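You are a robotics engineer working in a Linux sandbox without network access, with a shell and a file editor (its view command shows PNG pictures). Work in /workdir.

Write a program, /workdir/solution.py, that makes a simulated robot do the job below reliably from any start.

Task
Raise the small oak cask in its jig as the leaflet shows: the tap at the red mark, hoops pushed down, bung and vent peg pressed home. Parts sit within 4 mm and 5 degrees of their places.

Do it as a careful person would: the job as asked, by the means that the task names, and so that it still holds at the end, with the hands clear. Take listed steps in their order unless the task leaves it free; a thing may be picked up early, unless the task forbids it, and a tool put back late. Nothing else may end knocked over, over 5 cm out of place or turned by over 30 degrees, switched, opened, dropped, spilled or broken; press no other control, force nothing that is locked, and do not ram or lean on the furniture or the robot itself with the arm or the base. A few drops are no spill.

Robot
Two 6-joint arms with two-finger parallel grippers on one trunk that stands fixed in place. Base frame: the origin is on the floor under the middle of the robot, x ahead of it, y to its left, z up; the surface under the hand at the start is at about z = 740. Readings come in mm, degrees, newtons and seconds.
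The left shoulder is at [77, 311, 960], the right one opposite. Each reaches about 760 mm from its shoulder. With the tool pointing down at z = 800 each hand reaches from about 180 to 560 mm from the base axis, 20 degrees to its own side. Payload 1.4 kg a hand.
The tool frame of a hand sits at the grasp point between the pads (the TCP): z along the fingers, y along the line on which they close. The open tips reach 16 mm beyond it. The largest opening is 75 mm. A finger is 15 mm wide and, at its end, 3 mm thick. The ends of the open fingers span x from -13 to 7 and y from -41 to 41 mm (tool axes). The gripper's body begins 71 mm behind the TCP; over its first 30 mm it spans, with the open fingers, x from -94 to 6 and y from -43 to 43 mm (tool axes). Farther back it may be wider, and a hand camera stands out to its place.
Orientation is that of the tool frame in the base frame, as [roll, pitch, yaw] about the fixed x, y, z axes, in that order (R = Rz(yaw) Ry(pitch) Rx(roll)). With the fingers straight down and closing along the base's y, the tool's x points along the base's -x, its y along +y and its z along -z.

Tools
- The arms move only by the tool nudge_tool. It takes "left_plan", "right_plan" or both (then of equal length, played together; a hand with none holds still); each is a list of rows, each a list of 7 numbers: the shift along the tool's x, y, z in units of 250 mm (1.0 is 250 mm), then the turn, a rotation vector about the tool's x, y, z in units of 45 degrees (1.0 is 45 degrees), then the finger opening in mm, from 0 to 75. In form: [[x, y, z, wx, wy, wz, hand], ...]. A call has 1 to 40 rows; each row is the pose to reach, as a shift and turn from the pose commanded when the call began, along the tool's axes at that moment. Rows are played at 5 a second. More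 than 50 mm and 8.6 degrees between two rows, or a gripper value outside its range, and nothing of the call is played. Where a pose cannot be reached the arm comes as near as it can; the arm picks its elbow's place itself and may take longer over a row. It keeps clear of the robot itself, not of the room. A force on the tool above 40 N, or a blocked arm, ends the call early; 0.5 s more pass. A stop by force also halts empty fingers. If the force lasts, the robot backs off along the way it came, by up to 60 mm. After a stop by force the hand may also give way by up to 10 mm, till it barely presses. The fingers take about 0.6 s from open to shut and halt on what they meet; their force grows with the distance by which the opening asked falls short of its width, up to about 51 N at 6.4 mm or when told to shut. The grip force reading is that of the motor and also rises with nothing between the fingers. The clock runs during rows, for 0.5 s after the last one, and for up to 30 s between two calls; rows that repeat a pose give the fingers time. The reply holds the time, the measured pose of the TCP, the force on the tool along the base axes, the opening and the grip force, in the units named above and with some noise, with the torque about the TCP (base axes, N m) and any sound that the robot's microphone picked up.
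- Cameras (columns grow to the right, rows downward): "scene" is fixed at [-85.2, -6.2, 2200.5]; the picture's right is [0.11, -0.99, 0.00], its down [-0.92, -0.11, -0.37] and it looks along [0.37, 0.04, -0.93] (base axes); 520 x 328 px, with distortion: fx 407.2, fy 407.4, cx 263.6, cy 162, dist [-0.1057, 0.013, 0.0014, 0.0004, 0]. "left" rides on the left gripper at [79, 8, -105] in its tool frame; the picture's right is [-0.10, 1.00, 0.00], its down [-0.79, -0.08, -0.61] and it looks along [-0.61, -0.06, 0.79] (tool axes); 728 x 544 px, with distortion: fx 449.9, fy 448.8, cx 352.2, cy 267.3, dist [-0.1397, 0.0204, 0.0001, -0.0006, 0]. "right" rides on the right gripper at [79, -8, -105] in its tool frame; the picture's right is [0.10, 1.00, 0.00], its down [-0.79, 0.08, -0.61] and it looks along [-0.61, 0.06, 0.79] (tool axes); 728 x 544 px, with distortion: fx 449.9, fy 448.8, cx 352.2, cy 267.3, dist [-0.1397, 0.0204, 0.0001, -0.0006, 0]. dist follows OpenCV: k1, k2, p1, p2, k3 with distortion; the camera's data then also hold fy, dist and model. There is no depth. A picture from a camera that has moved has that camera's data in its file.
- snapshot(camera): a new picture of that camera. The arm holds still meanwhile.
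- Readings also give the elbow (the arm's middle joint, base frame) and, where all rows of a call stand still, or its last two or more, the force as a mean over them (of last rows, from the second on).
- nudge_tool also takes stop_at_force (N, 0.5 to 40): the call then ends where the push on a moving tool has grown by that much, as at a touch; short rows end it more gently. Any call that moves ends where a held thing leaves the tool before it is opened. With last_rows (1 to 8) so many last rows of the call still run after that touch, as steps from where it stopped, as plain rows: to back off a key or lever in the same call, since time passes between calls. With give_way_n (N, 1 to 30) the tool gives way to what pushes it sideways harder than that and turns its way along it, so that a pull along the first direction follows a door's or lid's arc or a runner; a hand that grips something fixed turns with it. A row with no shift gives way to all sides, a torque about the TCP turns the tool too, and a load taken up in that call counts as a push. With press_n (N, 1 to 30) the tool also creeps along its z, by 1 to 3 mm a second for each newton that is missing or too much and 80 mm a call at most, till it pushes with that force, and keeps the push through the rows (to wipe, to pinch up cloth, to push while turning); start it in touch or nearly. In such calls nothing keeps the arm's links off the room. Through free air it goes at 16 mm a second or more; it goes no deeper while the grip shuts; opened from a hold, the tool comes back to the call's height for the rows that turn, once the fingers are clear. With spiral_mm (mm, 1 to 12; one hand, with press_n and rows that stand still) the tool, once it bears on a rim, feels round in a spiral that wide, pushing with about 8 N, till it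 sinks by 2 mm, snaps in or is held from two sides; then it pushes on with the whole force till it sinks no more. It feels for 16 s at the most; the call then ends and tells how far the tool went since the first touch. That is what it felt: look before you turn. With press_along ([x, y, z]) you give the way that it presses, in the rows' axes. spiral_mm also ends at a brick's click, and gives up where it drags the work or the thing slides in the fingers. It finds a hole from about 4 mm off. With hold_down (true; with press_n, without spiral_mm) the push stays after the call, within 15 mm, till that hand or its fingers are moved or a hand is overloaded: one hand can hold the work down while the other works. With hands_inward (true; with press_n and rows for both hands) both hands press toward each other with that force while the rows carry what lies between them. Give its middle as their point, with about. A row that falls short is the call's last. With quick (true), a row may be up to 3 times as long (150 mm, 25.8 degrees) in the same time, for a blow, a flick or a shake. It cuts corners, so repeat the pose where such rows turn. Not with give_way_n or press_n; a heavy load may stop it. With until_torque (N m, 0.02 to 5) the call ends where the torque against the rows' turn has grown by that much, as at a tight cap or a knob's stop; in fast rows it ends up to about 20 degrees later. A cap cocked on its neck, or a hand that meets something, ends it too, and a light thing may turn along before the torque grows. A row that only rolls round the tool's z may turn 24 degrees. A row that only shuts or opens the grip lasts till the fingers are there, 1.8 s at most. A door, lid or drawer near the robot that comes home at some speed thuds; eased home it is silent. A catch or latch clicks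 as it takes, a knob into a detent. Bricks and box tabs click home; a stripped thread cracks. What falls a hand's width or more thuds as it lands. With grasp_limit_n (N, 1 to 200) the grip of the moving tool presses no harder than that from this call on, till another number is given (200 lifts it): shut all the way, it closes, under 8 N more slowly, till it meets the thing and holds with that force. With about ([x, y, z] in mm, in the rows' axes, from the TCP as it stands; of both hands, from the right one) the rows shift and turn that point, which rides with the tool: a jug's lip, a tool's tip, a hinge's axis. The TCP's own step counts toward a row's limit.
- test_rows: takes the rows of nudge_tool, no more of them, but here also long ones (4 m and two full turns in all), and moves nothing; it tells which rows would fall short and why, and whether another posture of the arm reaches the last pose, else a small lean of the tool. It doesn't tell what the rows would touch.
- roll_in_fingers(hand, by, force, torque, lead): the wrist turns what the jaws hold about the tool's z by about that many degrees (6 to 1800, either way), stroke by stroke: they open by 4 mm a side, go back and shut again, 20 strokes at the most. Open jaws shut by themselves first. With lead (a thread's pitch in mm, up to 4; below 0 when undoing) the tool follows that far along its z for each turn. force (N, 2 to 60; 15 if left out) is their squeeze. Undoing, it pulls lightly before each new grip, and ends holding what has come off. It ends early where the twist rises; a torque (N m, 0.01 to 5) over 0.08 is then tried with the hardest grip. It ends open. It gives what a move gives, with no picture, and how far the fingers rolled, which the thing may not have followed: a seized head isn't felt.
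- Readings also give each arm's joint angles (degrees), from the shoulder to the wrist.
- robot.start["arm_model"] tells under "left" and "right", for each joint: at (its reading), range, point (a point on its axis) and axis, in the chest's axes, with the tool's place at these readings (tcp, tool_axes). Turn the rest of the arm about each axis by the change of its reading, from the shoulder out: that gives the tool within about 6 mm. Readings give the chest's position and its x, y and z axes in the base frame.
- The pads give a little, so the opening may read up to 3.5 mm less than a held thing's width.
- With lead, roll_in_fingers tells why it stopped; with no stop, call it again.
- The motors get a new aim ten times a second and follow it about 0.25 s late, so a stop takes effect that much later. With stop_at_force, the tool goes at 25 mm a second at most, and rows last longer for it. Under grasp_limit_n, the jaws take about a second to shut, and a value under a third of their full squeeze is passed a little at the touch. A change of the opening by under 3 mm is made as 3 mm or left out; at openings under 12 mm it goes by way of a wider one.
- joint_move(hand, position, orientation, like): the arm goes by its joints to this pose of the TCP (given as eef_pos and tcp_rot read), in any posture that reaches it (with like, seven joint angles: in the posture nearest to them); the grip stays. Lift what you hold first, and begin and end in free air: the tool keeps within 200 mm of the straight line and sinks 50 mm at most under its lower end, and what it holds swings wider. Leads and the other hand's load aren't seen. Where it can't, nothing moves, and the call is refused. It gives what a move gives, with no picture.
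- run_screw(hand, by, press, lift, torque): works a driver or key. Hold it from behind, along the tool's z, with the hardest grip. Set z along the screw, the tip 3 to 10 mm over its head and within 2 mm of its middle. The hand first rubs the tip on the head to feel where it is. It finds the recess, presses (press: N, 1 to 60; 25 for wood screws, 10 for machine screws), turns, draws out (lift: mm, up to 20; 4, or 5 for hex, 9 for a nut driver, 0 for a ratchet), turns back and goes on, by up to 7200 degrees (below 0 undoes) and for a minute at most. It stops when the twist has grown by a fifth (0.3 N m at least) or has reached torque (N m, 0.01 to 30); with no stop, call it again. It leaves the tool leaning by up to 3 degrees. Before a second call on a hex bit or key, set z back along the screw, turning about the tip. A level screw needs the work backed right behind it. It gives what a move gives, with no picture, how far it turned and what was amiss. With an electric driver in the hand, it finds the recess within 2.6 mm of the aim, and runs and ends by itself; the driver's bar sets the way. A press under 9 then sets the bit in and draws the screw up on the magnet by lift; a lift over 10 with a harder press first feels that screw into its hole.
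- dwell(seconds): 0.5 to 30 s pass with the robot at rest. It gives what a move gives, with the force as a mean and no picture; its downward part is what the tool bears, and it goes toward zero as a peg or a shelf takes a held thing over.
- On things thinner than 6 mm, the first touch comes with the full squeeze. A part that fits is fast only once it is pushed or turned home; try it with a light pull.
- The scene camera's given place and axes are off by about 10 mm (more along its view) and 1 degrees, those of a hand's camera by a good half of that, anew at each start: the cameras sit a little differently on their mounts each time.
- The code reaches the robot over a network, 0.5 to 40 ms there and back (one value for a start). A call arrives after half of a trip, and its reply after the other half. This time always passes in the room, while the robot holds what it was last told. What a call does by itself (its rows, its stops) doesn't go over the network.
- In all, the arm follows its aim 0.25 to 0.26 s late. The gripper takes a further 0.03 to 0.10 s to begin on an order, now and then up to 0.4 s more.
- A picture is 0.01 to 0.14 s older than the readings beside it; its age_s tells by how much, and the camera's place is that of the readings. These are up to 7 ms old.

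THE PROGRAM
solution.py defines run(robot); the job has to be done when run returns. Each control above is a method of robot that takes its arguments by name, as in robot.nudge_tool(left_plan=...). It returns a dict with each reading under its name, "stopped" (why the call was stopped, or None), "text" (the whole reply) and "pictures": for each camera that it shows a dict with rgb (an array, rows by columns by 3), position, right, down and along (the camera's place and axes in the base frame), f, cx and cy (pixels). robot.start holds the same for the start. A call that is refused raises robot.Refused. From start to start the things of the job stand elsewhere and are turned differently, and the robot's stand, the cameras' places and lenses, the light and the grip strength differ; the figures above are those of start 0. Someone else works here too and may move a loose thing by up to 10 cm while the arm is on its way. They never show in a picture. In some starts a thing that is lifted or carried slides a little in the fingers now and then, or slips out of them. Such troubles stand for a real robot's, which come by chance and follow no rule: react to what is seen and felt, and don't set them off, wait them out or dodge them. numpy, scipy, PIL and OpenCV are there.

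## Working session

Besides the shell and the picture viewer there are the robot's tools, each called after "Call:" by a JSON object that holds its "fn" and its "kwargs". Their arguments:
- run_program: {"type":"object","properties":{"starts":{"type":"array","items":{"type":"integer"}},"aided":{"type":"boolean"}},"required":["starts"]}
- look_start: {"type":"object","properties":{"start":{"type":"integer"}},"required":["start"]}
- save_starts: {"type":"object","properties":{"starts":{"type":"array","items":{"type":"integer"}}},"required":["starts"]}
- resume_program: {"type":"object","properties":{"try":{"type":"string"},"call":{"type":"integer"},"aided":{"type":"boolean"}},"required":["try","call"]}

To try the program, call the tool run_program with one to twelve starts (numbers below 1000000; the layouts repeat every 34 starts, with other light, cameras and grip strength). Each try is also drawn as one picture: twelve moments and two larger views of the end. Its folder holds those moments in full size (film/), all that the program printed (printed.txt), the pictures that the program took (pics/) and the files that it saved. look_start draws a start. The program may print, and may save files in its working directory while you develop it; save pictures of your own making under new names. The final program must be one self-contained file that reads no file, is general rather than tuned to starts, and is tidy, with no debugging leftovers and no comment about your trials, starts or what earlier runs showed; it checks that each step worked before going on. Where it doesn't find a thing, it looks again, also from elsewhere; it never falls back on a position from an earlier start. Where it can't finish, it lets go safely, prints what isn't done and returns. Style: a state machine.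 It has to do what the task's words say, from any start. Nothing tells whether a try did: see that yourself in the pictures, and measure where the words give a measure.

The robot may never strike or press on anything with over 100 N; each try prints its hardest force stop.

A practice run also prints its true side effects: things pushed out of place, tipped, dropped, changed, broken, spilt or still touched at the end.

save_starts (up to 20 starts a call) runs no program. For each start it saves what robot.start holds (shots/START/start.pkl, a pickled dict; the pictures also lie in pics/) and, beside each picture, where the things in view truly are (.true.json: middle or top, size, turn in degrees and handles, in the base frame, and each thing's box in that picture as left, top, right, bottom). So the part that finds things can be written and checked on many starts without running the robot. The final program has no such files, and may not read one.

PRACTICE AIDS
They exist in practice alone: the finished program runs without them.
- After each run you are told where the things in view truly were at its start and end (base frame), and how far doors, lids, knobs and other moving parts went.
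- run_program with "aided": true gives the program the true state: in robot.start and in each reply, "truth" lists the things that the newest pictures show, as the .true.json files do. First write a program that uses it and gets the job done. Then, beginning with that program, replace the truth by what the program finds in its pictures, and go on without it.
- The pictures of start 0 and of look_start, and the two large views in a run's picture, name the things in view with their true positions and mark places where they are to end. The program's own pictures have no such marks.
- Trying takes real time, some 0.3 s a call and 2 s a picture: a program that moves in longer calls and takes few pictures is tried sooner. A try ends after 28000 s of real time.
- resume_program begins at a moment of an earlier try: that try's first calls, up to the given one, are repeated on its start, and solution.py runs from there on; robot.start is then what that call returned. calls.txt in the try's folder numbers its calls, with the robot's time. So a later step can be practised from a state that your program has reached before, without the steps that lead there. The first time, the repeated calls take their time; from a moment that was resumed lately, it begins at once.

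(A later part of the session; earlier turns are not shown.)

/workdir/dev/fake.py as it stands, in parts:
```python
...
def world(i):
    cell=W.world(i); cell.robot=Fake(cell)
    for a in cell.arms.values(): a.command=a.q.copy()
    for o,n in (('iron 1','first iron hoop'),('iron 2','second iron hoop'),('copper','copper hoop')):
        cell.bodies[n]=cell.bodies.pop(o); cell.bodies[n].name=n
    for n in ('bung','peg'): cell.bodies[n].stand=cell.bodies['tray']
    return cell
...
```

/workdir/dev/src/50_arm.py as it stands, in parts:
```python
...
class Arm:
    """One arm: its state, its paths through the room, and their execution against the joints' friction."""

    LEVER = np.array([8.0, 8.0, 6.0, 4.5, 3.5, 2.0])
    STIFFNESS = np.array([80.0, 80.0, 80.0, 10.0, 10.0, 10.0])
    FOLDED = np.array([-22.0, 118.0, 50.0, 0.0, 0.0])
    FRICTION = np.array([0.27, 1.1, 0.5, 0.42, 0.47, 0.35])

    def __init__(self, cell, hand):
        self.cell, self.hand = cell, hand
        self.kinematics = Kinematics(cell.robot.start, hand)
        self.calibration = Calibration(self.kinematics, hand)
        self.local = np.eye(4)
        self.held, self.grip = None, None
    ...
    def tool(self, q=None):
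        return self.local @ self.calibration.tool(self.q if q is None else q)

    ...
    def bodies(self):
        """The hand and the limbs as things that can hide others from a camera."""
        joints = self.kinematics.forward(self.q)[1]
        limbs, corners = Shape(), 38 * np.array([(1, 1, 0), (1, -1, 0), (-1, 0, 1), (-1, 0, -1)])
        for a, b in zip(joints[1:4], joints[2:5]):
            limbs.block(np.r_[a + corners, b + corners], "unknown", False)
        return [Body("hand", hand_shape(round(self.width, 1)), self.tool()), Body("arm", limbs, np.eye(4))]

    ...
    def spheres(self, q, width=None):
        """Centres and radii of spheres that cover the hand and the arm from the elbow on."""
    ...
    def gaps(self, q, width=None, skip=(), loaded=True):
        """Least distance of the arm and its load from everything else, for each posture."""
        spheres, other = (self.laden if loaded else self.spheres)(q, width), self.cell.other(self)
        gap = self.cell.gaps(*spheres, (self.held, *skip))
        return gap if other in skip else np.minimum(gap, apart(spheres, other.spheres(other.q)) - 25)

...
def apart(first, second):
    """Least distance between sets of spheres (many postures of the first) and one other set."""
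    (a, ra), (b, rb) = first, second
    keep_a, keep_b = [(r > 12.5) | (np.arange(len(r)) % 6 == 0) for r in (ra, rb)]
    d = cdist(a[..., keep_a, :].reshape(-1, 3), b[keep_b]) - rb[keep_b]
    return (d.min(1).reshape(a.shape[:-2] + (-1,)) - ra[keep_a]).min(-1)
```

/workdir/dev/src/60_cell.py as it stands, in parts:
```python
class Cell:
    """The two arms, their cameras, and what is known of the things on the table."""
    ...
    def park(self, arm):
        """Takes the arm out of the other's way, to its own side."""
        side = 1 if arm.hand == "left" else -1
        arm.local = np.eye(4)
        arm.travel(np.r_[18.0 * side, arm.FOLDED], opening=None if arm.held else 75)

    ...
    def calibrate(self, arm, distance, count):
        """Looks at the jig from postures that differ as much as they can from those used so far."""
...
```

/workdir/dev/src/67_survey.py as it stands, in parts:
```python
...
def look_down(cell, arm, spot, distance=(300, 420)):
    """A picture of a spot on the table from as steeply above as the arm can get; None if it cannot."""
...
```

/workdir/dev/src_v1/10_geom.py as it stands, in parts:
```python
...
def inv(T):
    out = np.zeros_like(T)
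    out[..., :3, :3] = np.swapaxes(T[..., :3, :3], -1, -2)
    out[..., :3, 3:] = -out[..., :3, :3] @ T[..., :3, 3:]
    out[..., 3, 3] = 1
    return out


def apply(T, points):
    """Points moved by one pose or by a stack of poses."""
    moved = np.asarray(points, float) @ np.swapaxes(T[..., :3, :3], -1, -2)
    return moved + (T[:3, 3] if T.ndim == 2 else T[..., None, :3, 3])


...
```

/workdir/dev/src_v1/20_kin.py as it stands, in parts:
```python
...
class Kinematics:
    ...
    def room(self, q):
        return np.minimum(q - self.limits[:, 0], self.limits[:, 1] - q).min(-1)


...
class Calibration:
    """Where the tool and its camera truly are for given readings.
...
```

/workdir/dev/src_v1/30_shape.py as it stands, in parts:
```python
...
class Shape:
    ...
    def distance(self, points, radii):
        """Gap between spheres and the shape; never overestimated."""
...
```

```bash
cd /workdir/dev; cat src/75_plan.py src/80_handle.py src/85_steps.py; cat fake.py off.py show.py world.py; cat build.py
```

```text
# ---------------------------------------------------------------- the order of the staves

SLOTS = shift(0, 0, 15) @ turn(2, 180 + 36 * np.arange(10))
FOOT = np.array([57.6, 0.0, 0.0])


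def approach(before, after):
    """From where, in a slot's frame, a stave comes in past the neighbours that are there."""
    return np.array([(4, 9, 22)[int(before) + int(after)], 8 * (int(before) - int(after)), 30.0])


def slot_of(cell, stave):
    """The slot in which a stave stands, or None."""
    jig = cell.bodies["jig"]
    if stave.stand is not jig or stave not in cell.staves():
        return None
    return int(norm(apply(jig.pose @ SLOTS, [FOOT])[:, 0] - apply(stave.pose, FOOT)).argmin())


def way_in(cell, slot):
    filled = [slot_of(cell, stave) for stave in cell.staves()]
    return approach((slot - 1) % 10 in filled, (slot + 1) % 10 in filled)


class StavePlanner:
    """Finds in which order, and by which arm and grasp, the staves can be brought to their slots.

    Places are the ten slots and the spots of the staves outside. The cask is taken apart in thought, by a
    beam search; a slot out of direct reach is served by way of a free one, where the grasp is changed.
    """

    def __init__(self, cell):
        standing = {slot_of(cell, stave): stave for stave in cell.staves()}
        slots = cell.bodies["jig"].pose @ SLOTS
        self.places = [standing.get(k) or Body("slot", STAVE, slots[k]) for k in range(10)]
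        self.places += [stave for stave in cell.staves() if stave not in self.places]
        self.now = np.array([place.name != "slot" for place in self.places])
        self.ways = [(arm, pinch, k) for arm in cell.arms.values() for pinch in STAVE_PINCHES for k in range(len(pinch.poses))]
        with cell.without(*self.places):
            tables = [self.tables(arm, pinch) for arm in cell.arms.values() for pinch in STAVE_PINCHES]
        self.take, self.put, self.close, self.take_past, self.put_past = map(np.concatenate, zip(*tables))

    def tables(self, arm, pinch):
        """Costs by grasp and place: of taking, putting and closing a gap, and of doing so past each other place."""
        count = len(self.places)
        take, put, close = np.full((3, len(pinch.poses), count), np.inf)
        past = np.zeros((2, len(pinch.poses), count, count))
        for k, place in enumerate(self.places):
            tools, slot = place.pose @ pinch.poses, k < 10
            lift = place.pose[:3, :3] @ approach(0, 0) if slot else pinch.lift * UP
            take[:, k] = rate(arm, tools, pinch.opening, lift) + pinch.costs
            if slot:
                put[:, k] = take[:, k] - pinch.costs
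                close[:, k] = strain(arm, tools, place.pose[:3, :3] @ approach(1, 1))[1] + 3
            able = np.isfinite(take[:, k])
            for table, width, least in zip(past, (pinch.opening, pinch.width + RELEASE), (1.5, 0.3)) if able.any() else ():
                with arm.unbiased():
                    points, radii = arm.spheres(strain(arm, tools[able], lift)[0], width)
                for j, other in enumerate(self.places):
                    if norm(other.pose[:2, 3] - place.pose[:2, 3]) < 350 and (j != k or pinch is not BY_FACES):
                        local = apply(inv(other.pose), points)
                        gap = other.shape.distance(local.reshape(-1, 3), np.resize(radii, local.size // 3))
                        table[able, k, j] = nearness(gap.reshape(local.shape[:-1]).min((0, 2)), least)
        own = np.diagonal(past, axis1=2, axis2=3).copy()
        past[:, :, range(count), range(count)] = 0
        return take + own[0], put + own[1], close, past[0], past[1]

    def undo(self, state, movable, sources):
        """The moves that can have led to a state of the places, each as (cost, way, from, to)."""
        ends, moves = np.flatnonzero(state[:10] & movable[:10]), []
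        starts = np.flatnonzero(~state & sources)
        if len(ends) and len(starts):
            closing = state[(ends - 1) % 10] & state[(ends + 1) % 10]
            put = self.put[:, ends] + self.put_past[:, ends][..., state].max(-1) + np.where(closing, self.close[:, ends], 0)
            beside = np.where(state, self.take_past[:, starts], 0)
            for i, end in enumerate(ends):
                cost = put[:, i:i + 1] + self.take[:, starts] + np.delete(beside, end, -1).max(-1) + 4
                moves += [(least, way, start, end) for least, way, start in zip(cost.min(0), cost.argmin(0), starts)
                          if np.isfinite(least)]
        return moves

    def first_move(self):
        """The first move of the best plan: for the tap stave until it stands at the mark, then for all the rest."""
        tap = np.array([place.shape is TAP_STAVE for place in self.places])
        slot = np.arange(len(tap)) < 10
        if tap[0]:
            fixed, goal = tap, slot
        else:
            fixed = self.now & ~tap
            goal = fixed | (np.arange(len(tap)) == 0)
        beam, known, best = [(0.0, goal, None)], {goal.tobytes()}, (np.inf, None)
        for _ in range((self.now & ~fixed & ~slot).sum() + 7):
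            found = {}
            for spent, state, _ in beam:
                for cost, *move in self.undo(state, ~fixed, (slot | self.now) & ~fixed):
                    earlier = state.copy()
                    earlier[move[1:]] = True, False
                    key = earlier.tobytes()
                    if (earlier == self.now).all():
                        best = min(best, (spent + cost, move), key=lambda pair: pair[0])
                    elif key not in known and spent + cost < found.get(key, best)[0]:
                        found[key] = spent + cost, earlier, move
            beam = sorted(found.values(), key=lambda item: item[0] + 12 * (self.now & ~item[1]).sum())[:150]
            known.update(state.tobytes() for _, state, _ in beam)
        if best[1] is None:
            raise Trouble("the staves cannot all be brought to their slots")
        way, start, end = best[1]
        arm, pinch, k = self.ways[way]
        return SimpleNamespace(arm=arm, body=self.places[start], pinch=pinch, grasp=pinch.poses[k], hold=pinch.holds[k],
                               slot=int(end), cost=best[0])


# ---------------------------------------------------------------- handling

class Moved(Trouble):
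    """A thing is not where it was last seen."""


def observe(cell, arms, anchors, things, doubt=3.0):
    """Looks with some arms. Corrects their poses against the anchors, and fits things (body, sigma, pivot)."""
    views = [cell.look(arm) for arm in arms]
    bodies = [body for body, _, _ in things]
    target = apply(things[0][0].pose, things[0][2][:3, 3]) if things else anchors[0].pose[:3, 3]

    def camera(view, riders=()):
        return Loose(view, [doubt] * 3 + [doubt / 6] * 3, inv(view.pose) @ shift(*target), riders)

    for arm, view in zip(arms, views) if anchors else ():
        loose = camera(view, [arm.held] if arm.held else [])
        fit([view], anchors, cell.scene, [loose], [loose])
    loose = [Loose(*thing) for thing in things]
    cameras = [camera(view) for view in views if anchors]
    results = fit(views, list(dict.fromkeys(anchors + bodies)), cell.scene, loose + cameras, loose)
    for arm, view in zip(arms, views):
        arm.local = view.pose @ inv(arm.calibration.tool(view.q) @ arm.calibration.mount())
    for arm in cell.arms.values():
        if arm.held in bodies:
            arm.take(arm.held)
        arm.carry()
    return SimpleNamespace(views=views, fits=results, doubt=[np.sqrt(np.diag(each.covariance)) for each in loose])


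def go(cell, arm, posture, opening=None):
    """Travels to a posture; the other arm is parked first if it is in the way."""
    other = cell.other(arm)
    arm.local = np.eye(4)
    if apart(arm.spheres(posture[None]), other.spheres(other.q))[0] < 45:
        cell.park(other)
    try:
        arm.travel(posture, opening=opening)
    except NoWay:
        cell.park(other)
        arm.travel(posture, opening=opening)


def watch(cell, arm, points, skip, planned, elevation=(15, 60)):
    """Brings an arm's camera to where it sees the points, clear of the postures planned for the other arm."""
    other, middle = cell.other(arm), points.mean(0)
    arm.local = np.eye(4)
    options = np.r_[[arm.q], cell.viewpoints(arm, middle, (180, 300), elevation, 12000, 170)]
    for posture in planned:
        options = options[apart(arm.spheres(options), other.spheres(posture)) > 45]
    options = options[arm.gaps(options) > 18] if len(options) else options
    if not len(options):
        raise Trouble(f"the {arm.hand} arm finds no place to watch from")
    away = norm((arm.tool(options) @ arm.calibration.mount())[:, :3, 3] - middle)
    merit = 8 * cell.visible(arm, options, points, skip).mean(1) - away / 100 - norm((options - arm.q) * arm.LEVER) / 700
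    merit += 0.4 * (options == arm.q).all(1)
    for posture in options[np.argsort(-merit)[:4]]:
        try:
            return None if (posture == arm.q).all() else arm.travel(posture, opening=75)
        except NoWay:
            continue
    raise Trouble(f"the {arm.hand} arm cannot get to a place to watch from")


def pick(cell, move):
    """Takes a part and lifts it clear."""
    arm, body, pinch = move.arm, move.body, move.pinch
    spot, anchors = shift(*apply(move.grasp, [0, 0, 10])), cell.group(body.stand)
    slot = slot_of(cell, body)
    away = pinch.lift * UP if slot is None else body.pose[:3, :3] @ way_in(cell, slot)
    go(cell, arm, arm.calibration.solve(raised(body.pose @ move.grasp, pinch.lift))[0], pinch.opening)
    for height, doubt in ((pinch.depth + 5, 4.0), (0, 1.5)):
        sigma = [1, 1, 0.3, 0.4, 0.4, 1] if anchors else [doubt] * 3 + [doubt / 6, doubt / 6, doubt / 2]
        if not seen(observe(cell, [arm], anchors, [(body, sigma, spot)], doubt).fits[body], 0.5):
            raise Moved(f"the {body.name} is not where it was")
        arm.settle(raised(body.pose @ move.grasp, height), 1.6 + height / 8, (0, 0, 12), 2)
    arm.set_opening(0)
    if not 0.55 * pinch.width < arm.width < pinch.width + 4:
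        raise Moved(f"the fingers have missed the {body.name}")
    body.pose, body.stand = arm.tool() @ inv(move.hold), None
    arm.take(body)
    arm.ease(raised(arm.tool(), 24), fade=0)
    arm.slide(raised(arm.tool(), away - 24 * UP))


def bring(cell, arm, pinch, targets):
    """Carries the held part to above the best of its targets, and returns that one."""
    index = cheapest(arm, arm.held, pinch, inv(arm.grip)[None], np.zeros(1), targets)[2]
    if index is None:
        raise Trouble(f"the {arm.held.name} cannot be set down as it is held")
    go(cell, arm, arm.calibration.solve(raised(targets[index], pinch.lift) @ inv(arm.grip))[0])
    return targets[index]


def steer(arm, target, point=(0, 0, 0), within=1.0):
    """Moves the held part through free air to a pose, with most care for one of its points."""
    arm.settle(target @ inv(arm.grip), within, apply(arm.grip, point))


def press(arm, target, force, point=(0, 0, 0), step=3.0, **options):
    """Moves the held part toward a pose, to push at one of its points with a force given in that pose's axes."""
    arm.ease(target @ inv(arm.grip), step, target[:3, :3] @ force, apply(arm.grip, point), **options)


def let_go(arm, pinch):
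    """Opens the fingers a little and lifts them off."""
    arm.ease(arm.tool(), fade=4, tremor=1.2)
    arm.take(None)
    arm.set_opening(pinch.width + RELEASE)
    arm.ease(raised(arm.tool(), pinch.depth + 4), fade=0, tremor=1.5)
    arm.slide(raised(arm.tool(), pinch.lift - pinch.depth - 4))


# ---------------------------------------------------------------- putting parts in place

def offset(target, body, point=(0, 0, 0)):
    """How far a point of a body is from where a target pose has it, in the target's axes."""
    return apply(inv(target) @ body.pose, point) - point


def footing(cell):
    """The jig and what lies in it, as marks for the cameras."""
    return [body for body in cell.group(cell.bodies["jig"]) if body not in cell.staves()]


def lay_in_jig(cell, arm, pinch, targets):
    """Sets the held hoop or bottom down in the jig, and returns whether it lies right."""
    body, anchors = arm.held, footing(cell)
    loose = [(body, [1.5, 1.5, 1.5, 2, 2, 2 * (body.shape is BOTTOM)], np.eye(4))]
    target = bring(cell, arm, pinch, targets)
    for height in (17, 12):
        observe(cell, [arm], anchors, loose)
        steer(arm, raised(target, height), within=height / 12)
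    press(arm, target, [0, 0, -3])
    let_go(arm, pinch)
    observe(cell, [arm], anchors, loose)
    body.stand = cell.bodies["jig"]
    return norm(offset(target, body)) < 4 and tilt(body.pose) < 2.5


def stand_in_slot(cell, arm, pinch, slot):
    """Sets the held stave in a slot, while the other arm watches.

    Its foot is put on the hoop, slid inward against the bottom's edge and so let down into the groove.
    """
    stave, other, anchors = arm.held, cell.other(arm), footing(cell)
    target, way = cell.bodies["jig"].pose @ SLOTS[slot], way_in(cell, slot)

    def look(doubt):
        observe(cell, [other], anchors, [(stave, doubt * np.array([1, 1, 1, 0.4, 0.4, 0.6]), shift(58, 0, 60))])
        return offset(target, stave, FOOT)

    planned, room = arm.calibration.solve(target @ shift(*np.array([way * [1.7, 1.5, 1], way, [0, 0, 0]]).T) @ inv(arm.grip))
    first = 0 if room[0] > 8 and arm.gaps(planned[:1], skip=[other])[0] > 6 else 1
    go(cell, arm, planned[first])
    marks = np.r_[apply(stave.pose, [(62, y, z) for y in (-17, 17) for z in (0, 5, 60, 120)]),
                  apply(target, [(66, y, 22) for y in (-25, 0, 25)])]
    watch(cell, other, marks, [stave], planned[first:])
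    look(3.0)
    if way[0] > 5:
        steer(arm, target @ shift(way[0], 0.6 * way[1], 27), FOOT, 2.0)
        look(1.5)
    for _ in range(3):
        arm.ease(target @ shift(4.5, 0, 26) @ inv(arm.grip))
        if norm(look(1.2)[:2] - [4.5, 0]) < 2:
            break
    press(arm, target @ shift(4.5, 0, 19), [0, 0, -1], FOOT, fade=1)
    press(arm, target @ shift(-1, 0, 17), [-1, 0, -1], FOOT, fade=2, step=1.5)
    for _ in range(3):
        press(arm, target, [0, 0, -4], FOOT)
        miss = look(1.2)
        if miss[2] > 8 or abs(miss[1]) < 1.5:
            break
        arm.ease(target @ shift(0, -0.5 * miss[1], 5) @ inv(arm.grip), fade=3)
    if miss[2] > 4:
        arm.ease(target @ shift(*way) @ inv(arm.grip))
        raise Trouble(f"the {stave.name} has not gone into the groove")
    let_go(arm, pinch)
    stave.stand = cell.bodies["jig"]
    look(2.0)
"""dry run: a robot that follows its commands exactly; no pictures"""
import world as W, core, sys, numpy as np, time
from core import *
G=core.__dict__
class Fake:
    def __init__(s,cell): s.cell=cell; s.clock=0; s.start=cell.robot.start
def send(self,commands,opening=None,**o):
    if opening is not None: self.opening=float(np.clip(opening,0,75))
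    self.command=np.array(commands[-1]); self.q=self.command-self.sag; self.cell.robot.clock+=0.5+0.2*len(commands)
    self.width=self.opening if self.opening>1 else getattr(self,'expect',0); self.carry()
Arm.send=send; Arm.deflection=lambda s,f,p:np.zeros(6)
from collections import defaultdict
def observe(cell,arms,anchors,things,doubt=3):
    cell.robot.clock+=1.2
    return SimpleNamespace(views=[],fits=defaultdict(lambda:SimpleNamespace(share=1,faint=1,count=50)))
G['observe']=observe
_pick=G['pick']
def pick(cell,m): m.arm.expect=m.pinch.width; _pick(cell,m)
G['pick']=pick
def world(i):
    cell=W.world(i); cell.robot=Fake(cell)
    for a in cell.arms.values(): a.command=a.q.copy()
    for o,n in (('iron 1','first iron hoop'),('iron 2','second iron hoop'),('copper','copper hoop')):
        cell.bodies[n]=cell.bodies.pop(o); cell.bodies[n].name=n
    for n in ('bung','peg'): cell.bodies[n].stand=cell.bodies['tray']
    return cell
if __name__=='__main__':
  for i in map(int,sys.argv[1:]):
    cell=world(i); jig=cell.bodies['jig']; B=cell.bodies; t=time.time(); out=[]
    B['first iron hoop'].pose=jig.pose@shift(0,0,15); B['bottom'].pose=jig.pose@shift(0,0,29)@turn(2,90); B['bottom'].stand=B['first iron hoop'].stand=jig
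    try:
        while any(s.stand is not jig for s in cell.staves()):
            m=StavePlanner(cell).first_move(); out.append('%s%s%d>%d'%(m.arm.hand[0],'fst'[STAVE_PINCHES.index(m.pinch)],np.degrees(np.arccos(-m.grasp[2,2])).round(),m.slot))
            pick(cell,m); stand_in_slot(cell,m.arm,m.pinch,m.slot)
    except Trouble as e: out.append('FAIL '+str(e))
    print(i,' '.join(out),round(cell.robot.clock),round(time.time()-t),flush=True)
from core import *
import glob,os,json,re
SH={k:v for k,v in list(globals().items()) if isinstance(v,Shape)}
def unsh(s):
    if isinstance(s,str): return SH[s]
    o=Shape(); o.planes,o.kinds,o.tubes,o.edges=s[1:5]; o._cover(s[5]); return o
class Run:
    def __init__(s,name):
        s.dir=glob.glob('/workdir/runs/%s*'%name)[0] if not os.path.isdir('/workdir/runs/'+name) else '/workdir/runs/'+name
        s.fits,s.log=pickle.load(open(s.dir+'/fits.pkl','rb'))[:2]
        s.files=sorted([f for f in glob.glob(s.dir+'/pics/*.png') if not os.path.basename(f).startswith('000')],key=lambda f:int(os.path.basename(f).split('_')[0]))
        s.snaps=[int(l.split()[0]) for l in open(s.dir+'/calls.txt') if 'snapshot' in l]
        ks=[v[0]['k'] for r in s.fits for v in r['views'] if 'k' in v[0]]; s.skip=len(s.files)-1-max(ks) if ks and 'RESUME' in open(s.dir+('/log.txt' if os.path.exists(s.dir+'/log.txt') else '/printed.txt')).read(300) else 0
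        s.start=int(s.dir.split('start')[-1].split('_')[0])
    def rgb(s,meta):
        n,c=meta['id'].split('_'); n=int(n)
        f=s.dir+'/pics/000_%s.png'%c if n==0 else s.files[meta['k']+s.skip if 'k' in meta else s.snaps.index(n)]
        return cv2.imread(f)[:,:,::-1].copy()
    def view(s,meta,at,hand): 
        v=View(dict(meta,rgb=s.rgb(meta)),at,hand); v.meta=meta; return v
    def survey(s):
        V,jig,cal=s.log[0]; st=pickle.load(open('/workdir/shots/%d/start.pkl'%(s.start%34),'rb')); cell=Cell(SimpleNamespace(start=st))
        for h,a in cell.arms.items(): a.calibration.values,a.calibration.sightings,a.calibration.mounts=cal[h]
        cell.add('jig',JIG,jig); out=[]
        for meta,at,hand,q,bl in V:
            v=s.view(meta,at,hand); v.q=q; v.fingers=hand_shape(75); v.blockers=[Body(n,unsh(x),p) for n,x,p in bl]; v.cover(cell.own_hand(v)); out.append(v)
        return cell,out
    def show(s,k,scale=1,crop=None,after=True):
        r=s.fits[k]; B=[Body(n,unsh(x),p1 if after else p0) for n,x,p0,p1 in r['B']]; out=[]
        for (meta,at,hand,sc),at1 in zip(r['views'],r['after']):
            v=s.view(meta,at1 if after else at,hand); im=overlay(v,[B[i] for i in r['bodies']],[B[i] for i in sc],scale,crop)
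            cv2.putText(im:=np.ascontiguousarray(im),'#%d %s'%(k,meta['id']),(4,34),0,0.55,(0,255,255),1,cv2.LINE_AA); out.append(im)
        return out
from off import *
r=Run(sys.argv[1]); ks=[]
for a in sys.argv[2:]:
    if a.startswith('-'): continue
    ks+=list(range(int(a.split(':')[0]),int(a.split(':')[1]))) if ':' in a else [int(a)]
o=dict(a[1:].split('=') for a in sys.argv[2:] if a.startswith('-'))
sc=float(o.get('s',1)); crop=tuple(map(int,o['c'].split(','))) if 'c' in o else None
ims=[im[:int(440*sc)] if not crop else im for k in ks for im in r.show(k,sc,crop,not o.get('b'))]
sheet(ims,'/workdir/pics/a.png',int(o.get('n',2)),None,float(o.get('z',1)))
from core import *
from lay import layout
JIGS=pickle.load(open('/workdir/dev/jigs.pkl','rb'))
def world(i):
    T=layout(i); cell=Cell(SimpleNamespace(start=pickle.load(open(f'/workdir/shots/{i}/start.pkl','rb'))))
    g=lambda n:[t for t in T if t['name']==n]
    j=JIGS[i][:2] if i not in (3,12) else (485,85)
    cell.add('jig',JIG,on_table(*j)); cell.fences.remove(cell.unseen)
    for k,t in enumerate(sorted(g('iron hoop'),key=lambda t:t['centre'][1])): cell.add('iron %d'%(k+1),IRON,on_table(*t['centre'][:2]))
    for n,m,s in (('copper','copper hoop',COPPER),('bottom','cask bottom',BOTTOM),('head','cask head',HEAD)):
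        t=g(m)[0]; cell.add(n,s,on_table(*t['centre'][:2],t['yaw']))
    t=g('rubber bung')[0]; tr=cell.add('tray',TRAY,on_table(*t['centre'][:2],t['yaw']+90,7)@inv(TRAY_SEATS['bung']))
    cell.add('bung',BUNG,tr.pose@TRAY_SEATS['bung']); cell.add('peg',PEG,tr.pose@TRAY_SEATS['peg'])
    L=[t for t in g('oak stave') if t['centre'][1]>150]; R=[t for t in g('oak stave') if t['centre'][1]<150]
    for n,S in (('rack 1',R),('rack 2',L)):
        yaw=S[0]['yaw']; c=np.mean([t['centre'][:2] for t in S],0)
        at=on_table(*c,yaw)@shift(-26*(5-len(S)),-1,0); cell.add(n,RACK,at)
        for k in range(5): cell.add(f'{n} stave {k}',TAP_STAVE if (n,k)==('rack 1',0) else STAVE,at@SOCKETS[k]).stand=cell.bodies[n]
    cell.leaflet.pose=on_table(max(740,j[0]+250),0)@turn(1,12); cell.leaflet.shape=Shape().box(0,200,j[1]-230,j[1]+200,-20,330,'unknown',False)
    for a in cell.arms.values(): a.q=np.array([18.0*(1 if a.hand=='left' else -1),-22,118,50,0,0])
    return cell
def lean(G): return np.degrees(np.arctan2(-G[2,0]*-1,-G[2,2]))
if __name__=='__main__':
  for i in range(34):
    cell=world(i); J=cell.bodies['jig'].pose; B=cell.bodies; out=[]; t=time.time()
    def go(n,targets):
        m=plan_move(cell,B[n],PINCHES[B[n].shape],targets)
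        out.append('%s:%s'%(n,'--' if m is None else '%s%d(%.1f)'%(m.arm.hand[0],lean(m.grasp).round(),m.cost))); B[n].pose=targets[0]
    go('iron 1',J@shift(0,0,14)@AROUND); go('bottom',J@shift(0,0,28)@turn(2,[90,-90]))
    for k,s in enumerate(cell.staves()): s.pose=J@shift(0,0,14)@turn(2,36*k)
    go('copper',J@shift(0,0,162)@AROUND); B['copper'].pose=J@shift(0,0,104)
    go('iron 2',J@shift(0,0,160)@AROUND); B['iron 2'].pose=J@shift(0,0,144)
    go('head',J@shift(0,0,155)@AROUND); go('bung',J@shift(0,0,163)@AROUND); go('peg',J@shift(0,0,178)@AROUND)
    print(i,' '.join(out),round(time.time()-t,1))
import glob,sys,os
parts=[f for f in sorted(glob.glob('/workdir/dev/src/*.py'))]
s=''.join(open(f).read() for f in parts)
for x in sys.argv[1:]: s+='\n\n'+open('/workdir/dev/'+x).read()
compile(s,'solution.py','exec'); open('/workdir/solution.py','w').write(s); print(len(s.splitlines()),'lines')
```

```bash
cd /workdir/dev; python build.py dbg.py exp6.py; ls /workdir/runs; df -h /workdir | tail -1; free -m
```

```text
1891 lines
002_start1
004_start0
005_start0
006_start0
007_start0
007_start4
008_start0
008_start1
008_start2
009_start0
009_start1
010_start0
011_start0
012_start1
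013_start8
014_start0
014_start1
015_start0
015_start1
/dev/vda        252G  2.0G   80G   3% /
               total        used        free      shared  buff/cache   available
Mem:            3984         287        3791          13          58        3696
Swap:              0           0           0
```

Call:
{"fn": "run_program", "kwargs": {"starts": [0,2,5], "aided": true}}

```text
start 0: the program ran to its end; ended at 49 s after 26 calls; force stops 0; side effects: none; picture: runs/016_start0/film.png
truly, at the start (base frame, mm): tap stave middle [304.0, -11.0, 821.0], turned -73.0 degrees; oak stave middle [332.0, -57.0, 821.0], turned -73.0 degrees; oak stave middle [347.0, -106.0, 821.0], turned -73.0 degrees; oak stave middle [361.0, -156.0, 821.0], turned -73.0 degrees; oak stave middle [376.0, -206.0, 821.0], turned -73.0 degrees; oak stave middle [452.0, 502.0, 821.0], turned -110.0 degrees; oak stave middle [434.0, 454.0, 821.0], turned -110.0 degrees; oak stave middle [417.0, 404.0, 821.0], turned -110.0 degrees; oak stave middle [398.0, 356.0, 821.0], turned -110.0 degrees; oak stave middle [379.0, 307.0, 821.0], turned -110.0 degrees; iron hoop middle [601.0, 271.0, 750.0], turned -75.0 degrees; iron hoop middle [625.0, 475.0, 750.0], turned -108.0 degrees; copper hoop middle [702.0, -276.0, 748.0], turned -114.0 degrees; cask bottom middle [641.0, 84.0, 751.0], turned -83.0 degrees; cask head middle [581.0, -72.0, 750.0], turned -94.0 degrees; rubber bung middle [505.0, -397.0, 761.0], turned -121.0 degrees
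truly, at the end (base frame, mm): tap stave middle [304.0, -11.0, 821.0], turned -73.0 degrees; oak stave middle [332.0, -57.0, 821.0], turned -73.0 degrees; oak stave middle [347.0, -106.0, 821.0], turned -73.0 degrees; oak stave middle [361.0, -156.0, 821.0], turned -73.0 degrees; oak stave middle [376.0, -206.0, 821.0], turned -73.0 degrees; oak stave middle [452.0, 502.0, 821.0], turned -110.0 degrees; oak stave middle [434.0, 454.0, 821.0], turned -110.0 degrees; oak stave middle [417.0, 404.0, 821.0], turned -110.0 degrees; oak stave middle [398.0, 356.0, 821.0], turned -110.0 degrees; oak stave middle [379.0, 307.0, 821.0], turned -110.0 degrees; iron hoop middle [601.0, 271.0, 750.0], turned -75.0 degrees; iron hoop middle [625.0, 475.0, 750.0], turned -108.0 degrees; copper hoop middle [702.0, -276.0, 748.0], turned -114.0 degrees; cask bottom middle [641.0, 84.0, 751.0], turned -83.0 degrees; cask head middle [581.0, -72.0, 750.0], turned -94.0 degrees; rubber bung middle [505.0, -397.0, 761.0], turned -121.0 degrees
CRASH NoWay('no free way for the left arm')

start 2: the program ran to its end; ended at 121 s after 55 calls; force stops 0; side effects: none; picture: runs/016_start2/film.png
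truly, at the start (base frame, mm): tap stave middle [424.0, -76.0, 821.0], turned -87.0 degrees; oak stave middle [441.0, -127.0, 821.0], turned -87.0 degrees; oak stave middle [444.0, -179.0, 821.0], turned -87.0 degrees; oak stave middle [447.0, -231.0, 821.0], turned -87.0 degrees; oak stave middle [450.0, -283.0, 821.0], turned -87.0 degrees; oak stave middle [406.0, 424.0, 821.0], turned -82.0 degrees; oak stave middle [413.0, 372.0, 821.0], turned -82.0 degrees; oak stave middle [421.0, 321.0, 821.0], turned -82.0 degrees; oak stave middle [427.0, 269.0, 821.0], turned -82.0 degrees; oak stave middle [434.0, 218.0, 821.0], turned -82.0 degrees; iron hoop middle [606.0, 277.0, 750.0], turned -114.0 degrees; iron hoop middle [588.0, 530.0, 750.0], turned -118.0 degrees; copper hoop middle [606.0, -267.0, 748.0], turned -100.0 degrees; cask bottom middle [705.0, 111.0, 751.0], turned -88.0 degrees; cask head middle [649.0, -74.0, 750.0], turned -83.0 degrees; rubber bung middle [440.0, -395.0, 761.0], turned -113.0 degrees
truly, at the end (base frame, mm): tap stave middle [424.0, -76.0, 821.0], turned -87.0 degrees; oak stave middle [441.0, -127.0, 821.0], turned -87.0 degrees; oak stave middle [444.0, -179.0, 821.0], turned -87.0 degrees; oak stave middle [447.0, -231.0, 821.0], turned -87.0 degrees; oak stave middle [450.0, -283.0, 821.0], turned -87.0 degrees; oak stave middle [406.0, 424.0, 821.0], turned -82.0 degrees; oak stave middle [413.0, 372.0, 821.0], turned -82.0 degrees; oak stave middle [421.0, 321.0, 821.0], turned -82.0 degrees; oak stave middle [427.0, 269.0, 821.0], turned -82.0 degrees; oak stave middle [434.0, 218.0, 821.0], turned -82.0 degrees; iron hoop middle [606.0, 277.0, 750.0], turned -114.0 degrees; iron hoop middle [588.0, 530.0, 750.0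], turned -118.0 degrees; copper hoop middle [606.0, -267.0, 748.0], turned -100.0 degrees; cask bottom middle [705.0, 111.0, 751.0], turned -88.0 degrees; cask head middle [649.0, -74.0, 750.0], turned -83.0 degrees; rubber bung middle [440.0, -395.0, 761.0], turned -113.0 degrees
CRASH NoWay('no free way for the right arm')

start 5: the program ran to its end; ended at 47 s after 23 calls; force stops 0; side effects: none; picture: runs/016_start5/film.png
truly, at the start (base frame, mm): tap stave middle [394.0, -88.0, 821.0], turned -104.0 degrees; oak stave middle [395.0, -142.0, 821.0], turned -104.0 degrees; oak stave middle [382.0, -192.0, 821.0], turned -104.0 degrees; oak stave middle [369.0, -243.0, 821.0], turned -104.0 degrees; oak stave middle [356.0, -293.0, 821.0], turned -104.0 degrees; oak stave middle [461.0, 501.0, 821.0], turned -115.0 degrees; oak stave middle [439.0, 453.0, 821.0], turned -115.0 degrees; oak stave middle [418.0, 406.0, 821.0], turned -115.0 degrees; oak stave middle [395.0, 359.0, 821.0], turned -115.0 degrees; oak stave middle [372.0, 312.0, 821.0], turned -115.0 degrees; iron hoop middle [634.0, 276.0, 750.0], turned -106.0 degrees; iron hoop middle [646.0, 491.0, 750.0], turned -82.0 degrees; copper hoop middle [649.0, -265.0, 748.0], turned -98.0 degrees; cask bottom middle [655.0, 110.0, 751.0], turned -91.0 degrees; cask head middle [567.0, -63.0, 750.0], turned -120.0 degrees; rubber bung middle [383.0, -389.0, 761.0], turned -125.0 degrees
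truly, at the end (base frame, mm): tap stave middle [394.0, -88.0, 821.0], turned -104.0 degrees; oak stave middle [395.0, -142.0, 821.0], turned -104.0 degrees; oak stave middle [382.0, -192.0, 821.0], turned -104.0 degrees; oak stave middle [369.0, -243.0, 821.0], turned -104.0 degrees; oak stave middle [356.0, -293.0, 821.0], turned -104.0 degrees; oak stave middle [461.0, 501.0, 821.0], turned -115.0 degrees; oak stave middle [439.0, 453.0, 821.0], turned -115.0 degrees; oak stave middle [418.0, 406.0, 821.0], turned -115.0 degrees; oak stave middle [395.0, 359.0, 821.0], turned -115.0 degrees; oak stave middle [372.0, 312.0, 821.0], turned -115.0 degrees; iron hoop middle [634.0, 276.0, 750.0], turned -106.0 degrees; iron hoop middle [646.0, 491.0, 750.0], turned -82.0 degrees; copper hoop middle [649.0, -265.0, 748.0], turned -98.0 degrees; cask bottom middle [655.0, 110.0, 751.0], turned -91.0 degrees; cask head middle [567.0, -63.0, 750.0], turned -120.0 degrees; rubber bung middle [383.0, -389.0, 761.0], turned -125.0 degrees
CRASH NoWay('no free way for the left arm')
```

```bash
cd /workdir/runs; for s in 0 2 5; do tail -22 016_start$s/log.txt | cut -c1-200; done; cat /workdir/dev/t8.py
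```

```text
Traceback (most recent call last):
  File "solution.py", line 1822, in run
    try: f(Rec(robot))
         ~^^^^^^^^^^^^
  File "solution.py", line 1873, in run
    cell=Cell(robot); survey(cell); hoops(cell); cell.note(robot.dwell(seconds=0.5)); ckpt('surveyed',cell,robot)
                      ~~~~~~^^^^^^
  File "solution.py", line 1383, in survey
    views += cell.calibrate(arm, (280, 380), 6 if cell.jig_free else 4)
             ~~~~~~~~~~~~~~^^^^^^^^^^^^^^^^^^^^^^^^^^^^^^^^^^^^^^^^^^^^
  File "solution.py", line 1203, in calibrate
    arm.travel(chosen.pop(int(np.argmin(norm((chosen - arm.q) * arm.LEVER)))), 25)
    ~~~~~~~~~~^^^^^^^^^^^^^^^^^^^^^^^^^^^^^^^^^^^^^^^^^^^^^^^^^^^^^^^^^^^^^^^^^^^^
  File "solution.py", line 956, in travel
    for corner in self.route(goal, margin):
                  ~~~~~~~~~~^^^^^^^^^^^^^^
  File "solution.py", line 949, in route
    raise NoWay(f"no free way for the {self.hand} arm")
<run_path>.NoWay: no free way for the left arm
Traceback (most recent call last):
  File "solution.py", line 1822, in run
    try: f(Rec(robot))
         ~^^^^^^^^^^^^
  File "solution.py", line 1873, in run
    cell=Cell(robot); survey(cell); hoops(cell); cell.note(robot.dwell(seconds=0.5)); ckpt('surveyed',cell,robot)
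                      ~~~~~~^^^^^^
  File "solution.py", line 1383, in survey
    views += cell.calibrate(arm, (280, 380), 6 if cell.jig_free else 4)
             ~~~~~~~~~~~~~~^^^^^^^^^^^^^^^^^^^^^^^^^^^^^^^^^^^^^^^^^^^^
  File "solution.py", line 1203, in calibrate
    arm.travel(chosen.pop(int(np.argmin(norm((chosen - arm.q) * arm.LEVER)))), 25)
    ~~~~~~~~~~^^^^^^^^^^^^^^^^^^^^^^^^^^^^^^^^^^^^^^^^^^^^^^^^^^^^^^^^^^^^^^^^^^^^
  File "solution.py", line 956, in travel
    for corner in self.route(goal, margin):
                  ~~~~~~~~~~^^^^^^^^^^^^^^
  File "solution.py", line 949, in route
    raise NoWay(f"no free way for the {self.hand} arm")
<run_path>.NoWay: no free way for the right arm
Traceback (most recent call last):
  File "solution.py", line 1822, in run
    try: f(Rec(robot))
         ~^^^^^^^^^^^^
  File "solution.py", line 1873, in run
    cell=Cell(robot); survey(cell); hoops(cell); cell.note(robot.dwell(seconds=0.5)); ckpt('surveyed',cell,robot)
                      ~~~~~~^^^^^^
  File "solution.py", line 1383, in survey
    views += cell.calibrate(arm, (280, 380), 6 if cell.jig_free else 4)
             ~~~~~~~~~~~~~~^^^^^^^^^^^^^^^^^^^^^^^^^^^^^^^^^^^^^^^^^^^^
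  File "solution.py", line 1203, in calibrate
    arm.travel(chosen.pop(int(np.argmin(norm((chosen - arm.q) * arm.LEVER)))), 25)
    ~~~~~~~~~~^^^^^^^^^^^^^^^^^^^^^^^^^^^^^^^^^^^^^^^^^^^^^^^^^^^^^^^^^^^^^^^^^^^^
  File "solution.py", line 956, in travel
    for corner in self.route(goal, margin):
                  ~~~~~~~~~~^^^^^^^^^^^^^^
  File "solution.py", line 949, in route
    raise NoWay(f"no free way for the {self.hand} arm")
<run_path>.NoWay: no free way for the left arm
from fake import *
import fake
_route=Arm.route
def route(s,goal,margin=18.):
    t=time.time()
    try: r=_route(s,goal,margin); ok=len(r)
    except NoWay: ok=0
    if ok==0 or time.time()-t>1.5:
        print('route',s.hand,ok,'%.1fs'%(time.time()-t),'held',s.held and s.held.name,'q',s.q.round(),'goal',goal.round(),'gaps',s.gaps(np.array([s.q,goal])),'other',s.cell.other(s).q.round())
        for q in (s.q,goal):
            p,r_=s.spheres(q); out=[]
            for b in [*s.cell.bodies.values(),*s.cell.fences]:
                if b is s.held: continue
                d=b.shape.distance(apply(inv(b.pose),p),r_).min(); e=b.shape.distance(apply(inv(b.pose),s.laden(q)[0]),s.laden(q)[1]).min()
                if min(d,e)<16: out.append('%s %.0f/%.0f'%(b.name,d,e))
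            print('    ',out,'other',apart(s.spheres(q[None]),s.cell.other(s).spheres(s.cell.other(s).q)).round())
    if ok==0: raise NoWay('x')
    return r
Arm.route=route
for i in map(int,sys.argv[1:]):
    cell=world(i); jig=cell.bodies['jig']; B=cell.bodies
    B['first iron hoop'].pose=jig.pose@shift(0,0,15); B['bottom'].pose=jig.pose@shift(0,0,29)@turn(2,90); B['bottom'].stand=B['first iron hoop'].stand=jig
    try:
        while any(s.stand is not jig for s in cell.staves()):
            m=StavePlanner(cell).first_move(); print('%s %s%s%d>%d'%(m.body.name,m.arm.hand[0],'fst'[STAVE_PINCHES.index(m.pinch)],np.degrees(np.arccos(-m.grasp[2,2])).round(),m.slot))
            fake.pick(cell,m); stand_in_slot(cell,m.arm,m.pinch,m.slot)
    except Trouble as e: print('FAIL',e)
```

```bash
cd /workdir/dev; cat > t9.py <<'E'
from fake import *
import fake
_route=Arm.route
def route(s,goal,margin=18.):
    t=time.time()
    try: r=_route(s,goal,margin); ok=len(r)
    except NoWay: ok=0
    if ok==0 or time.time()-t>1.5:
        print('route',s.hand,ok,'%.1fs'%(time.time()-t),'q',s.q.round(),'goal',goal.round(),'gaps',s.gaps(np.array([s.q,goal])),'room',s.kinematics.room(np.array([s.q,goal])),'home gap',s.gaps(np.array([np.r_[goal[0],s.FOLDED]])))
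    if ok==0: return [goal]
    return r
Arm.route=route
Cell.look=lambda s,a:None; Cell.sight_fingers=lambda s,v:None; Cell.sight_jig=lambda s,v:None
Calibration.update=lambda s,j,x:j
for i in map(int,sys.argv[1:]):
    cell=world(i); cell.fences.append(cell.unseen); cell.bodies={'jig':cell.bodies['jig']}
    for arm in cell.arms.values():
        for sp in SWEEPS[0][arm.hand]: look_down(cell,arm,sp)
        cell.calibrate(arm,(280,380),6); cell.park(arm)
E
python t9.py 0 2 5
```

```text
route left 0 0.1s q [-42.  -1. 106.  45. -24. 104.] goal [-30.  11.  82.  67.  -4. -99.] gaps [35.2 38.2] room [13.88 19.5 ] home gap [24.96]
route left 0 0.1s q [-40.   5. 101.  45. -23. 106.] goal [-29.  17.  75.  68.  -4. -98.] gaps [35.2 38.2] room [12.47 19.83] home gap [25.27]
route left 0 0.2s q [  -1.    0.  113.   42.   36. -106.] goal [-48.  -3. 108.  45. -24. 104.] gaps [26.77 35.2 ] room [11.79 14.49] home gap [25.01]
route right 0 0.2s q [  60.   13.   94.   44.   29. -103.] goal [ 26.  17.  82.  57. -23.  86.] gaps [27.45 36.88] room [15.31 31.71] home gap [25.05]
```

```bash
cd /workdir/dev; cat > t10.py <<'E'
from fake import *
cell=world(0); cell.fences.append(cell.unseen); cell.bodies={'jig':cell.bodies['jig']}
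arm=cell.arms['left']
for F in ([-22,118,50,0,0],[-25,112,55,0,0],[-28,110,58,0,0],[-20,105,60,0,0]):
  for b in (-60,-45,-30,18):
    q=np.r_[b,F].astype(float); p,r=arm.spheres(q)
    print(F,b,[round(float(f.shape.distance(apply(inv(f.pose),p),r).min())) for f in cell.fences],'low',(p[:,2]-r).min().round(),arm.tool(q)[:3,3].round(),apart(arm.spheres(q[None]),cell.arms['right'].spheres(cell.arms['right'].q)).round())
E
python t10.py
```

```text
[-22, 118, 50, 0, 0] -60 [546, 42, 30, 595, 25] low 937.0 [194.  67. 954.] [297.]
[-22, 118, 50, 0, 0] -45 [494, 70, 64, 630, 25] low 937.0 [250. 110. 954.] [365.]
[-22, 118, 50, 0, 0] -30 [459, 78, 92, 683, 25] low 937.0 [293. 166. 954.] [428.]
[-22, 118, 50, 0, 0] 18 [446, 84, 95, 836, 25] low 937.0 [315. 383. 954.] [459.]
[-25, 112, 55, 0, 0] -60 [556, 79, 29, 606, 67] low 979.0 [196.  64. 995.] [294.]
[-25, 112, 55, 0, 0] -45 [505, 102, 64, 641, 67] low 979.0 [252. 107. 995.] [357.]
[-25, 112, 55, 0, 0] -30 [470, 108, 93, 692, 67] low 979.0 [296. 164. 995.] [424.]
[-25, 112, 55, 0, 0] 18 [457, 112, 91, 833, 67] low 979.0 [319. 384. 995.] [455.]
[-28, 110, 58, 0, 0] -60 [565, 97, 28, 619, 86] low 998.0 [ 193.   70. 1015.] [300.]
[-28, 110, 58, 0, 0] -45 [516, 116, 65, 653, 86] low 998.0 [ 248.  112. 1015.] [358.]
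[-28, 110, 58, 0, 0] -30 [481, 120, 92, 701, 86] low 998.0 [ 290.  167. 1015.] [423.]
[-28, 110, 58, 0, 0] 18 [468, 123, 87, 829, 86] low 998.0 [ 312.  382. 1015.] [452.]
[-20, 105, 60, 0, 0] -60 [552, 92, 28, 597, 78] low 990.0 [ 201.   56. 1007.] [286.]
[-20, 105, 60, 0, 0] -45 [498, 122, 65, 634, 78] low 990.0 [ 259.  101. 1007.] [347.]
[-20, 105, 60, 0, 0] -30 [460, 129, 92, 688, 78] low 990.0 [ 304.  159. 1007.] [419.]
[-20, 105, 60, 0, 0] 18 [447, 134, 97, 838, 78] low 990.0 [ 328.  387. 1007.] [462.]
```

```bash
cd /workdir/dev; sed -i 's/FOLDED = np.array(\[-22.0, 118.0, 50.0, 0.0, 0.0\])/FOLDED = np.array([-25.0, 112.0, 55.0, 0.0, 0.0])/' src/50_arm.py; sed -i 's/-22,118,50,0,0/-25,112,55,0,0/' world.py; python t9.py $(seq 0 33); python build.py dbg.py exp6.py
```

```text
1891 lines
```

Call:
{"fn": "run_program", "kwargs": {"starts": [0,2,5], "aided": true}}

```text
start 0: the program ran to its end; ended at 274 s after 130 calls; force stops 1, the hardest at 40 N; side effects: stave is still touched; picture: runs/017_start0/film.png
truly, at the start (base frame, mm): tap stave middle [304.0, -11.0, 821.0], turned -73.0 degrees; oak stave middle [332.0, -57.0, 821.0], turned -73.0 degrees; oak stave middle [347.0, -106.0, 821.0], turned -73.0 degrees; oak stave middle [361.0, -156.0, 821.0], turned -73.0 degrees; oak stave middle [376.0, -206.0, 821.0], turned -73.0 degrees; oak stave middle [452.0, 502.0, 821.0], turned -110.0 degrees; oak stave middle [434.0, 454.0, 821.0], turned -110.0 degrees; oak stave middle [417.0, 404.0, 821.0], turned -110.0 degrees; oak stave middle [398.0, 356.0, 821.0], turned -110.0 degrees; oak stave middle [379.0, 307.0, 821.0], turned -110.0 degrees; iron hoop middle [601.0, 271.0, 750.0], turned -75.0 degrees; iron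 hoop middle [625.0, 475.0, 750.0], turned -108.0 degrees; copper hoop middle [702.0, -276.0, 748.0], turned -114.0 degrees; cask bottom middle [641.0, 84.0, 751.0], turned -83.0 degrees; cask head middle [581.0, -72.0, 750.0], turned -94.0 degrees; rubber bung middle [505.0, -397.0, 761.0], turned -121.0 degrees
truly, at the end (base frame, mm): tap stave middle [304.0, -10.0, 821.0], turned -74.0 degrees; oak stave middle [333.0, -56.0, 821.0], turned -73.0 degrees; oak stave middle [348.0, -106.0, 821.0], turned -73.0 degrees; oak stave middle [363.0, -156.0, 821.0], turned -73.0 degrees; oak stave middle [376.0, -207.0, 821.0], turned -73.0 degrees; oak stave middle [452.0, 502.0, 821.0], turned -110.0 degrees; oak stave middle [434.0, 454.0, 821.0], turned -110.0 degrees; oak stave middle [417.0, 404.0, 821.0], turned -110.0 degrees; oak stave middle [398.0, 356.0, 821.0], turned -110.0 degrees; oak stave middle [379.0, 307.0, 821.0], turned -110.0 degrees; iron hoop middle [490.0, 90.0, 765.0], turned -101.0 degrees; iron hoop middle [625.0, 475.0, 750.0], turned -108.0 degrees; copper hoop middle [702.0, -276.0, 748.0], turned -114.0 degrees; cask bottom middle [490.0, 90.0, 780.0], turned -90.0 degrees; cask head middle [581.0, -72.0, 750.0], turned -94.0 degrees; rubber bung middle [505.0, -397.0, 761.0], turned -121.0 degrees
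CRASH Trouble('the left arm was stopped: stopped in row 1 (left hand): the force on the tool passed its limit at 40 N (the readings are from after the stop); the commanded pose is now the measured one')

start 2: the program ran to its end; ended at 205 s after 90 calls; force stops 0; side effects: none; picture: runs/017_start2/film.png
truly, at the start (base frame, mm): tap stave middle [424.0, -76.0, 821.0], turned -87.0 degrees; oak stave middle [441.0, -127.0, 821.0], turned -87.0 degrees; oak stave middle [444.0, -179.0, 821.0], turned -87.0 degrees; oak stave middle [447.0, -231.0, 821.0], turned -87.0 degrees; oak stave middle [450.0, -283.0, 821.0], turned -87.0 degrees; oak stave middle [406.0, 424.0, 821.0], turned -82.0 degrees; oak stave middle [413.0, 372.0, 821.0], turned -82.0 degrees; oak stave middle [421.0, 321.0, 821.0], turned -82.0 degrees; oak stave middle [427.0, 269.0, 821.0], turned -82.0 degrees; oak stave middle [434.0, 218.0, 821.0], turned -82.0 degrees; iron hoop middle [606.0, 277.0, 750.0], turned -114.0 degrees; iron hoop middle [588.0, 530.0, 750.0], turned -118.0 degrees; copper hoop middle [606.0, -267.0, 748.0], turned -100.0 degrees; cask bottom middle [705.0, 111.0, 751.0], turned -88.0 degrees; cask head middle [649.0, -74.0, 750.0], turned -83.0 degrees; rubber bung middle [440.0, -395.0, 761.0], turned -113.0 degrees
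truly, at the end (base frame, mm): tap stave middle [424.0, -76.0, 821.0], turned -87.0 degrees; oak stave middle [441.0, -127.0, 821.0], turned -87.0 degrees; oak stave middle [444.0, -179.0, 821.0], turned -87.0 degrees; oak stave middle [447.0, -231.0, 821.0], turned -87.0 degrees; oak stave middle [450.0, -283.0, 821.0], turned -87.0 degrees; oak stave middle [406.0, 424.0, 821.0], turned -82.0 degrees; oak stave middle [413.0, 372.0, 821.0], turned -82.0 degrees; oak stave middle [421.0, 321.0, 821.0], turned -82.0 degrees; oak stave middle [427.0, 269.0, 821.0], turned -82.0 degrees; oak stave middle [434.0, 218.0, 821.0], turned -82.0 degrees; iron hoop middle [540.0, 90.0, 765.0], turned -142.0 degrees; iron hoop middle [588.0, 530.0, 750.0], turned -118.0 degrees; copper hoop middle [606.0, -267.0, 748.0], turned -100.0 degrees; cask bottom middle [705.0, 111.0, 751.0], turned -88.0 degrees; cask head middle [649.0, -74.0, 750.0], turned -83.0 degrees; rubber bung middle [440.0, -395.0, 761.0], turned -113.0 degrees
CRASH AttributeError("'NoneType' object has no attribute 'arm'")

start 5: the program ran to its end; ended at 260 s after 125 calls; force stops 0; side effects: none; picture: runs/017_start5/film.png
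truly, at the start (base frame, mm): tap stave middle [394.0, -88.0, 821.0], turned -104.0 degrees; oak stave middle [395.0, -142.0, 821.0], turned -104.0 degrees; oak stave middle [382.0, -192.0, 821.0], turned -104.0 degrees; oak stave middle [369.0, -243.0, 821.0], turned -104.0 degrees; oak stave middle [356.0, -293.0, 821.0], turned -104.0 degrees; oak stave middle [461.0, 501.0, 821.0], turned -115.0 degrees; oak stave middle [439.0, 453.0, 821.0], turned -115.0 degrees; oak stave middle [418.0, 406.0, 821.0], turned -115.0 degrees; oak stave middle [395.0, 359.0, 821.0], turned -115.0 degrees; oak stave middle [372.0, 312.0, 821.0], turned -115.0 degrees; iron hoop middle [634.0, 276.0, 750.0], turned -106.0 degrees; iron hoop middle [646.0, 491.0, 750.0], turned -82.0 degrees; copper hoop middle [649.0, -265.0, 748.0], turned -98.0 degrees; cask bottom middle [655.0, 110.0, 751.0], turned -91.0 degrees; cask head middle [567.0, -63.0, 750.0], turned -120.0 degrees; rubber bung middle [383.0, -389.0, 761.0], turned -125.0 degrees
truly, at the end (base frame, mm): tap stave middle [394.0, -88.0, 821.0], turned -104.0 degrees; oak stave middle [395.0, -142.0, 821.0], turned -104.0 degrees; oak stave middle [382.0, -192.0, 821.0], turned -104.0 degrees; oak stave middle [369.0, -243.0, 821.0], turned -104.0 degrees; oak stave middle [356.0, -293.0, 821.0], turned -104.0 degrees; oak stave middle [461.0, 501.0, 821.0], turned -115.0 degrees; oak stave middle [439.0, 453.0, 821.0], turned -115.0 degrees; oak stave middle [418.0, 406.0, 821.0], turned -115.0 degrees; oak stave middle [395.0, 359.0, 821.0], turned -115.0 degrees; oak stave middle [372.0, 312.0, 821.0], turned -115.0 degrees; iron hoop middle [490.0, 90.0, 765.0], turned -133.0 degrees; iron hoop middle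 [646.0, 491.0, 750.0], turned -82.0 degrees; copper hoop middle [649.0, -265.0, 748.0], turned -98.0 degrees; cask bottom middle [490.0, 90.0, 780.0], turned -90.0 degrees; cask head middle [567.0, -63.0, 750.0], turned -120.0 degrees; rubber bung middle [383.0, -389.0, 761.0], turned -125.0 degrees
CRASH Moved('the first rack stave 0 is not where it was')
```

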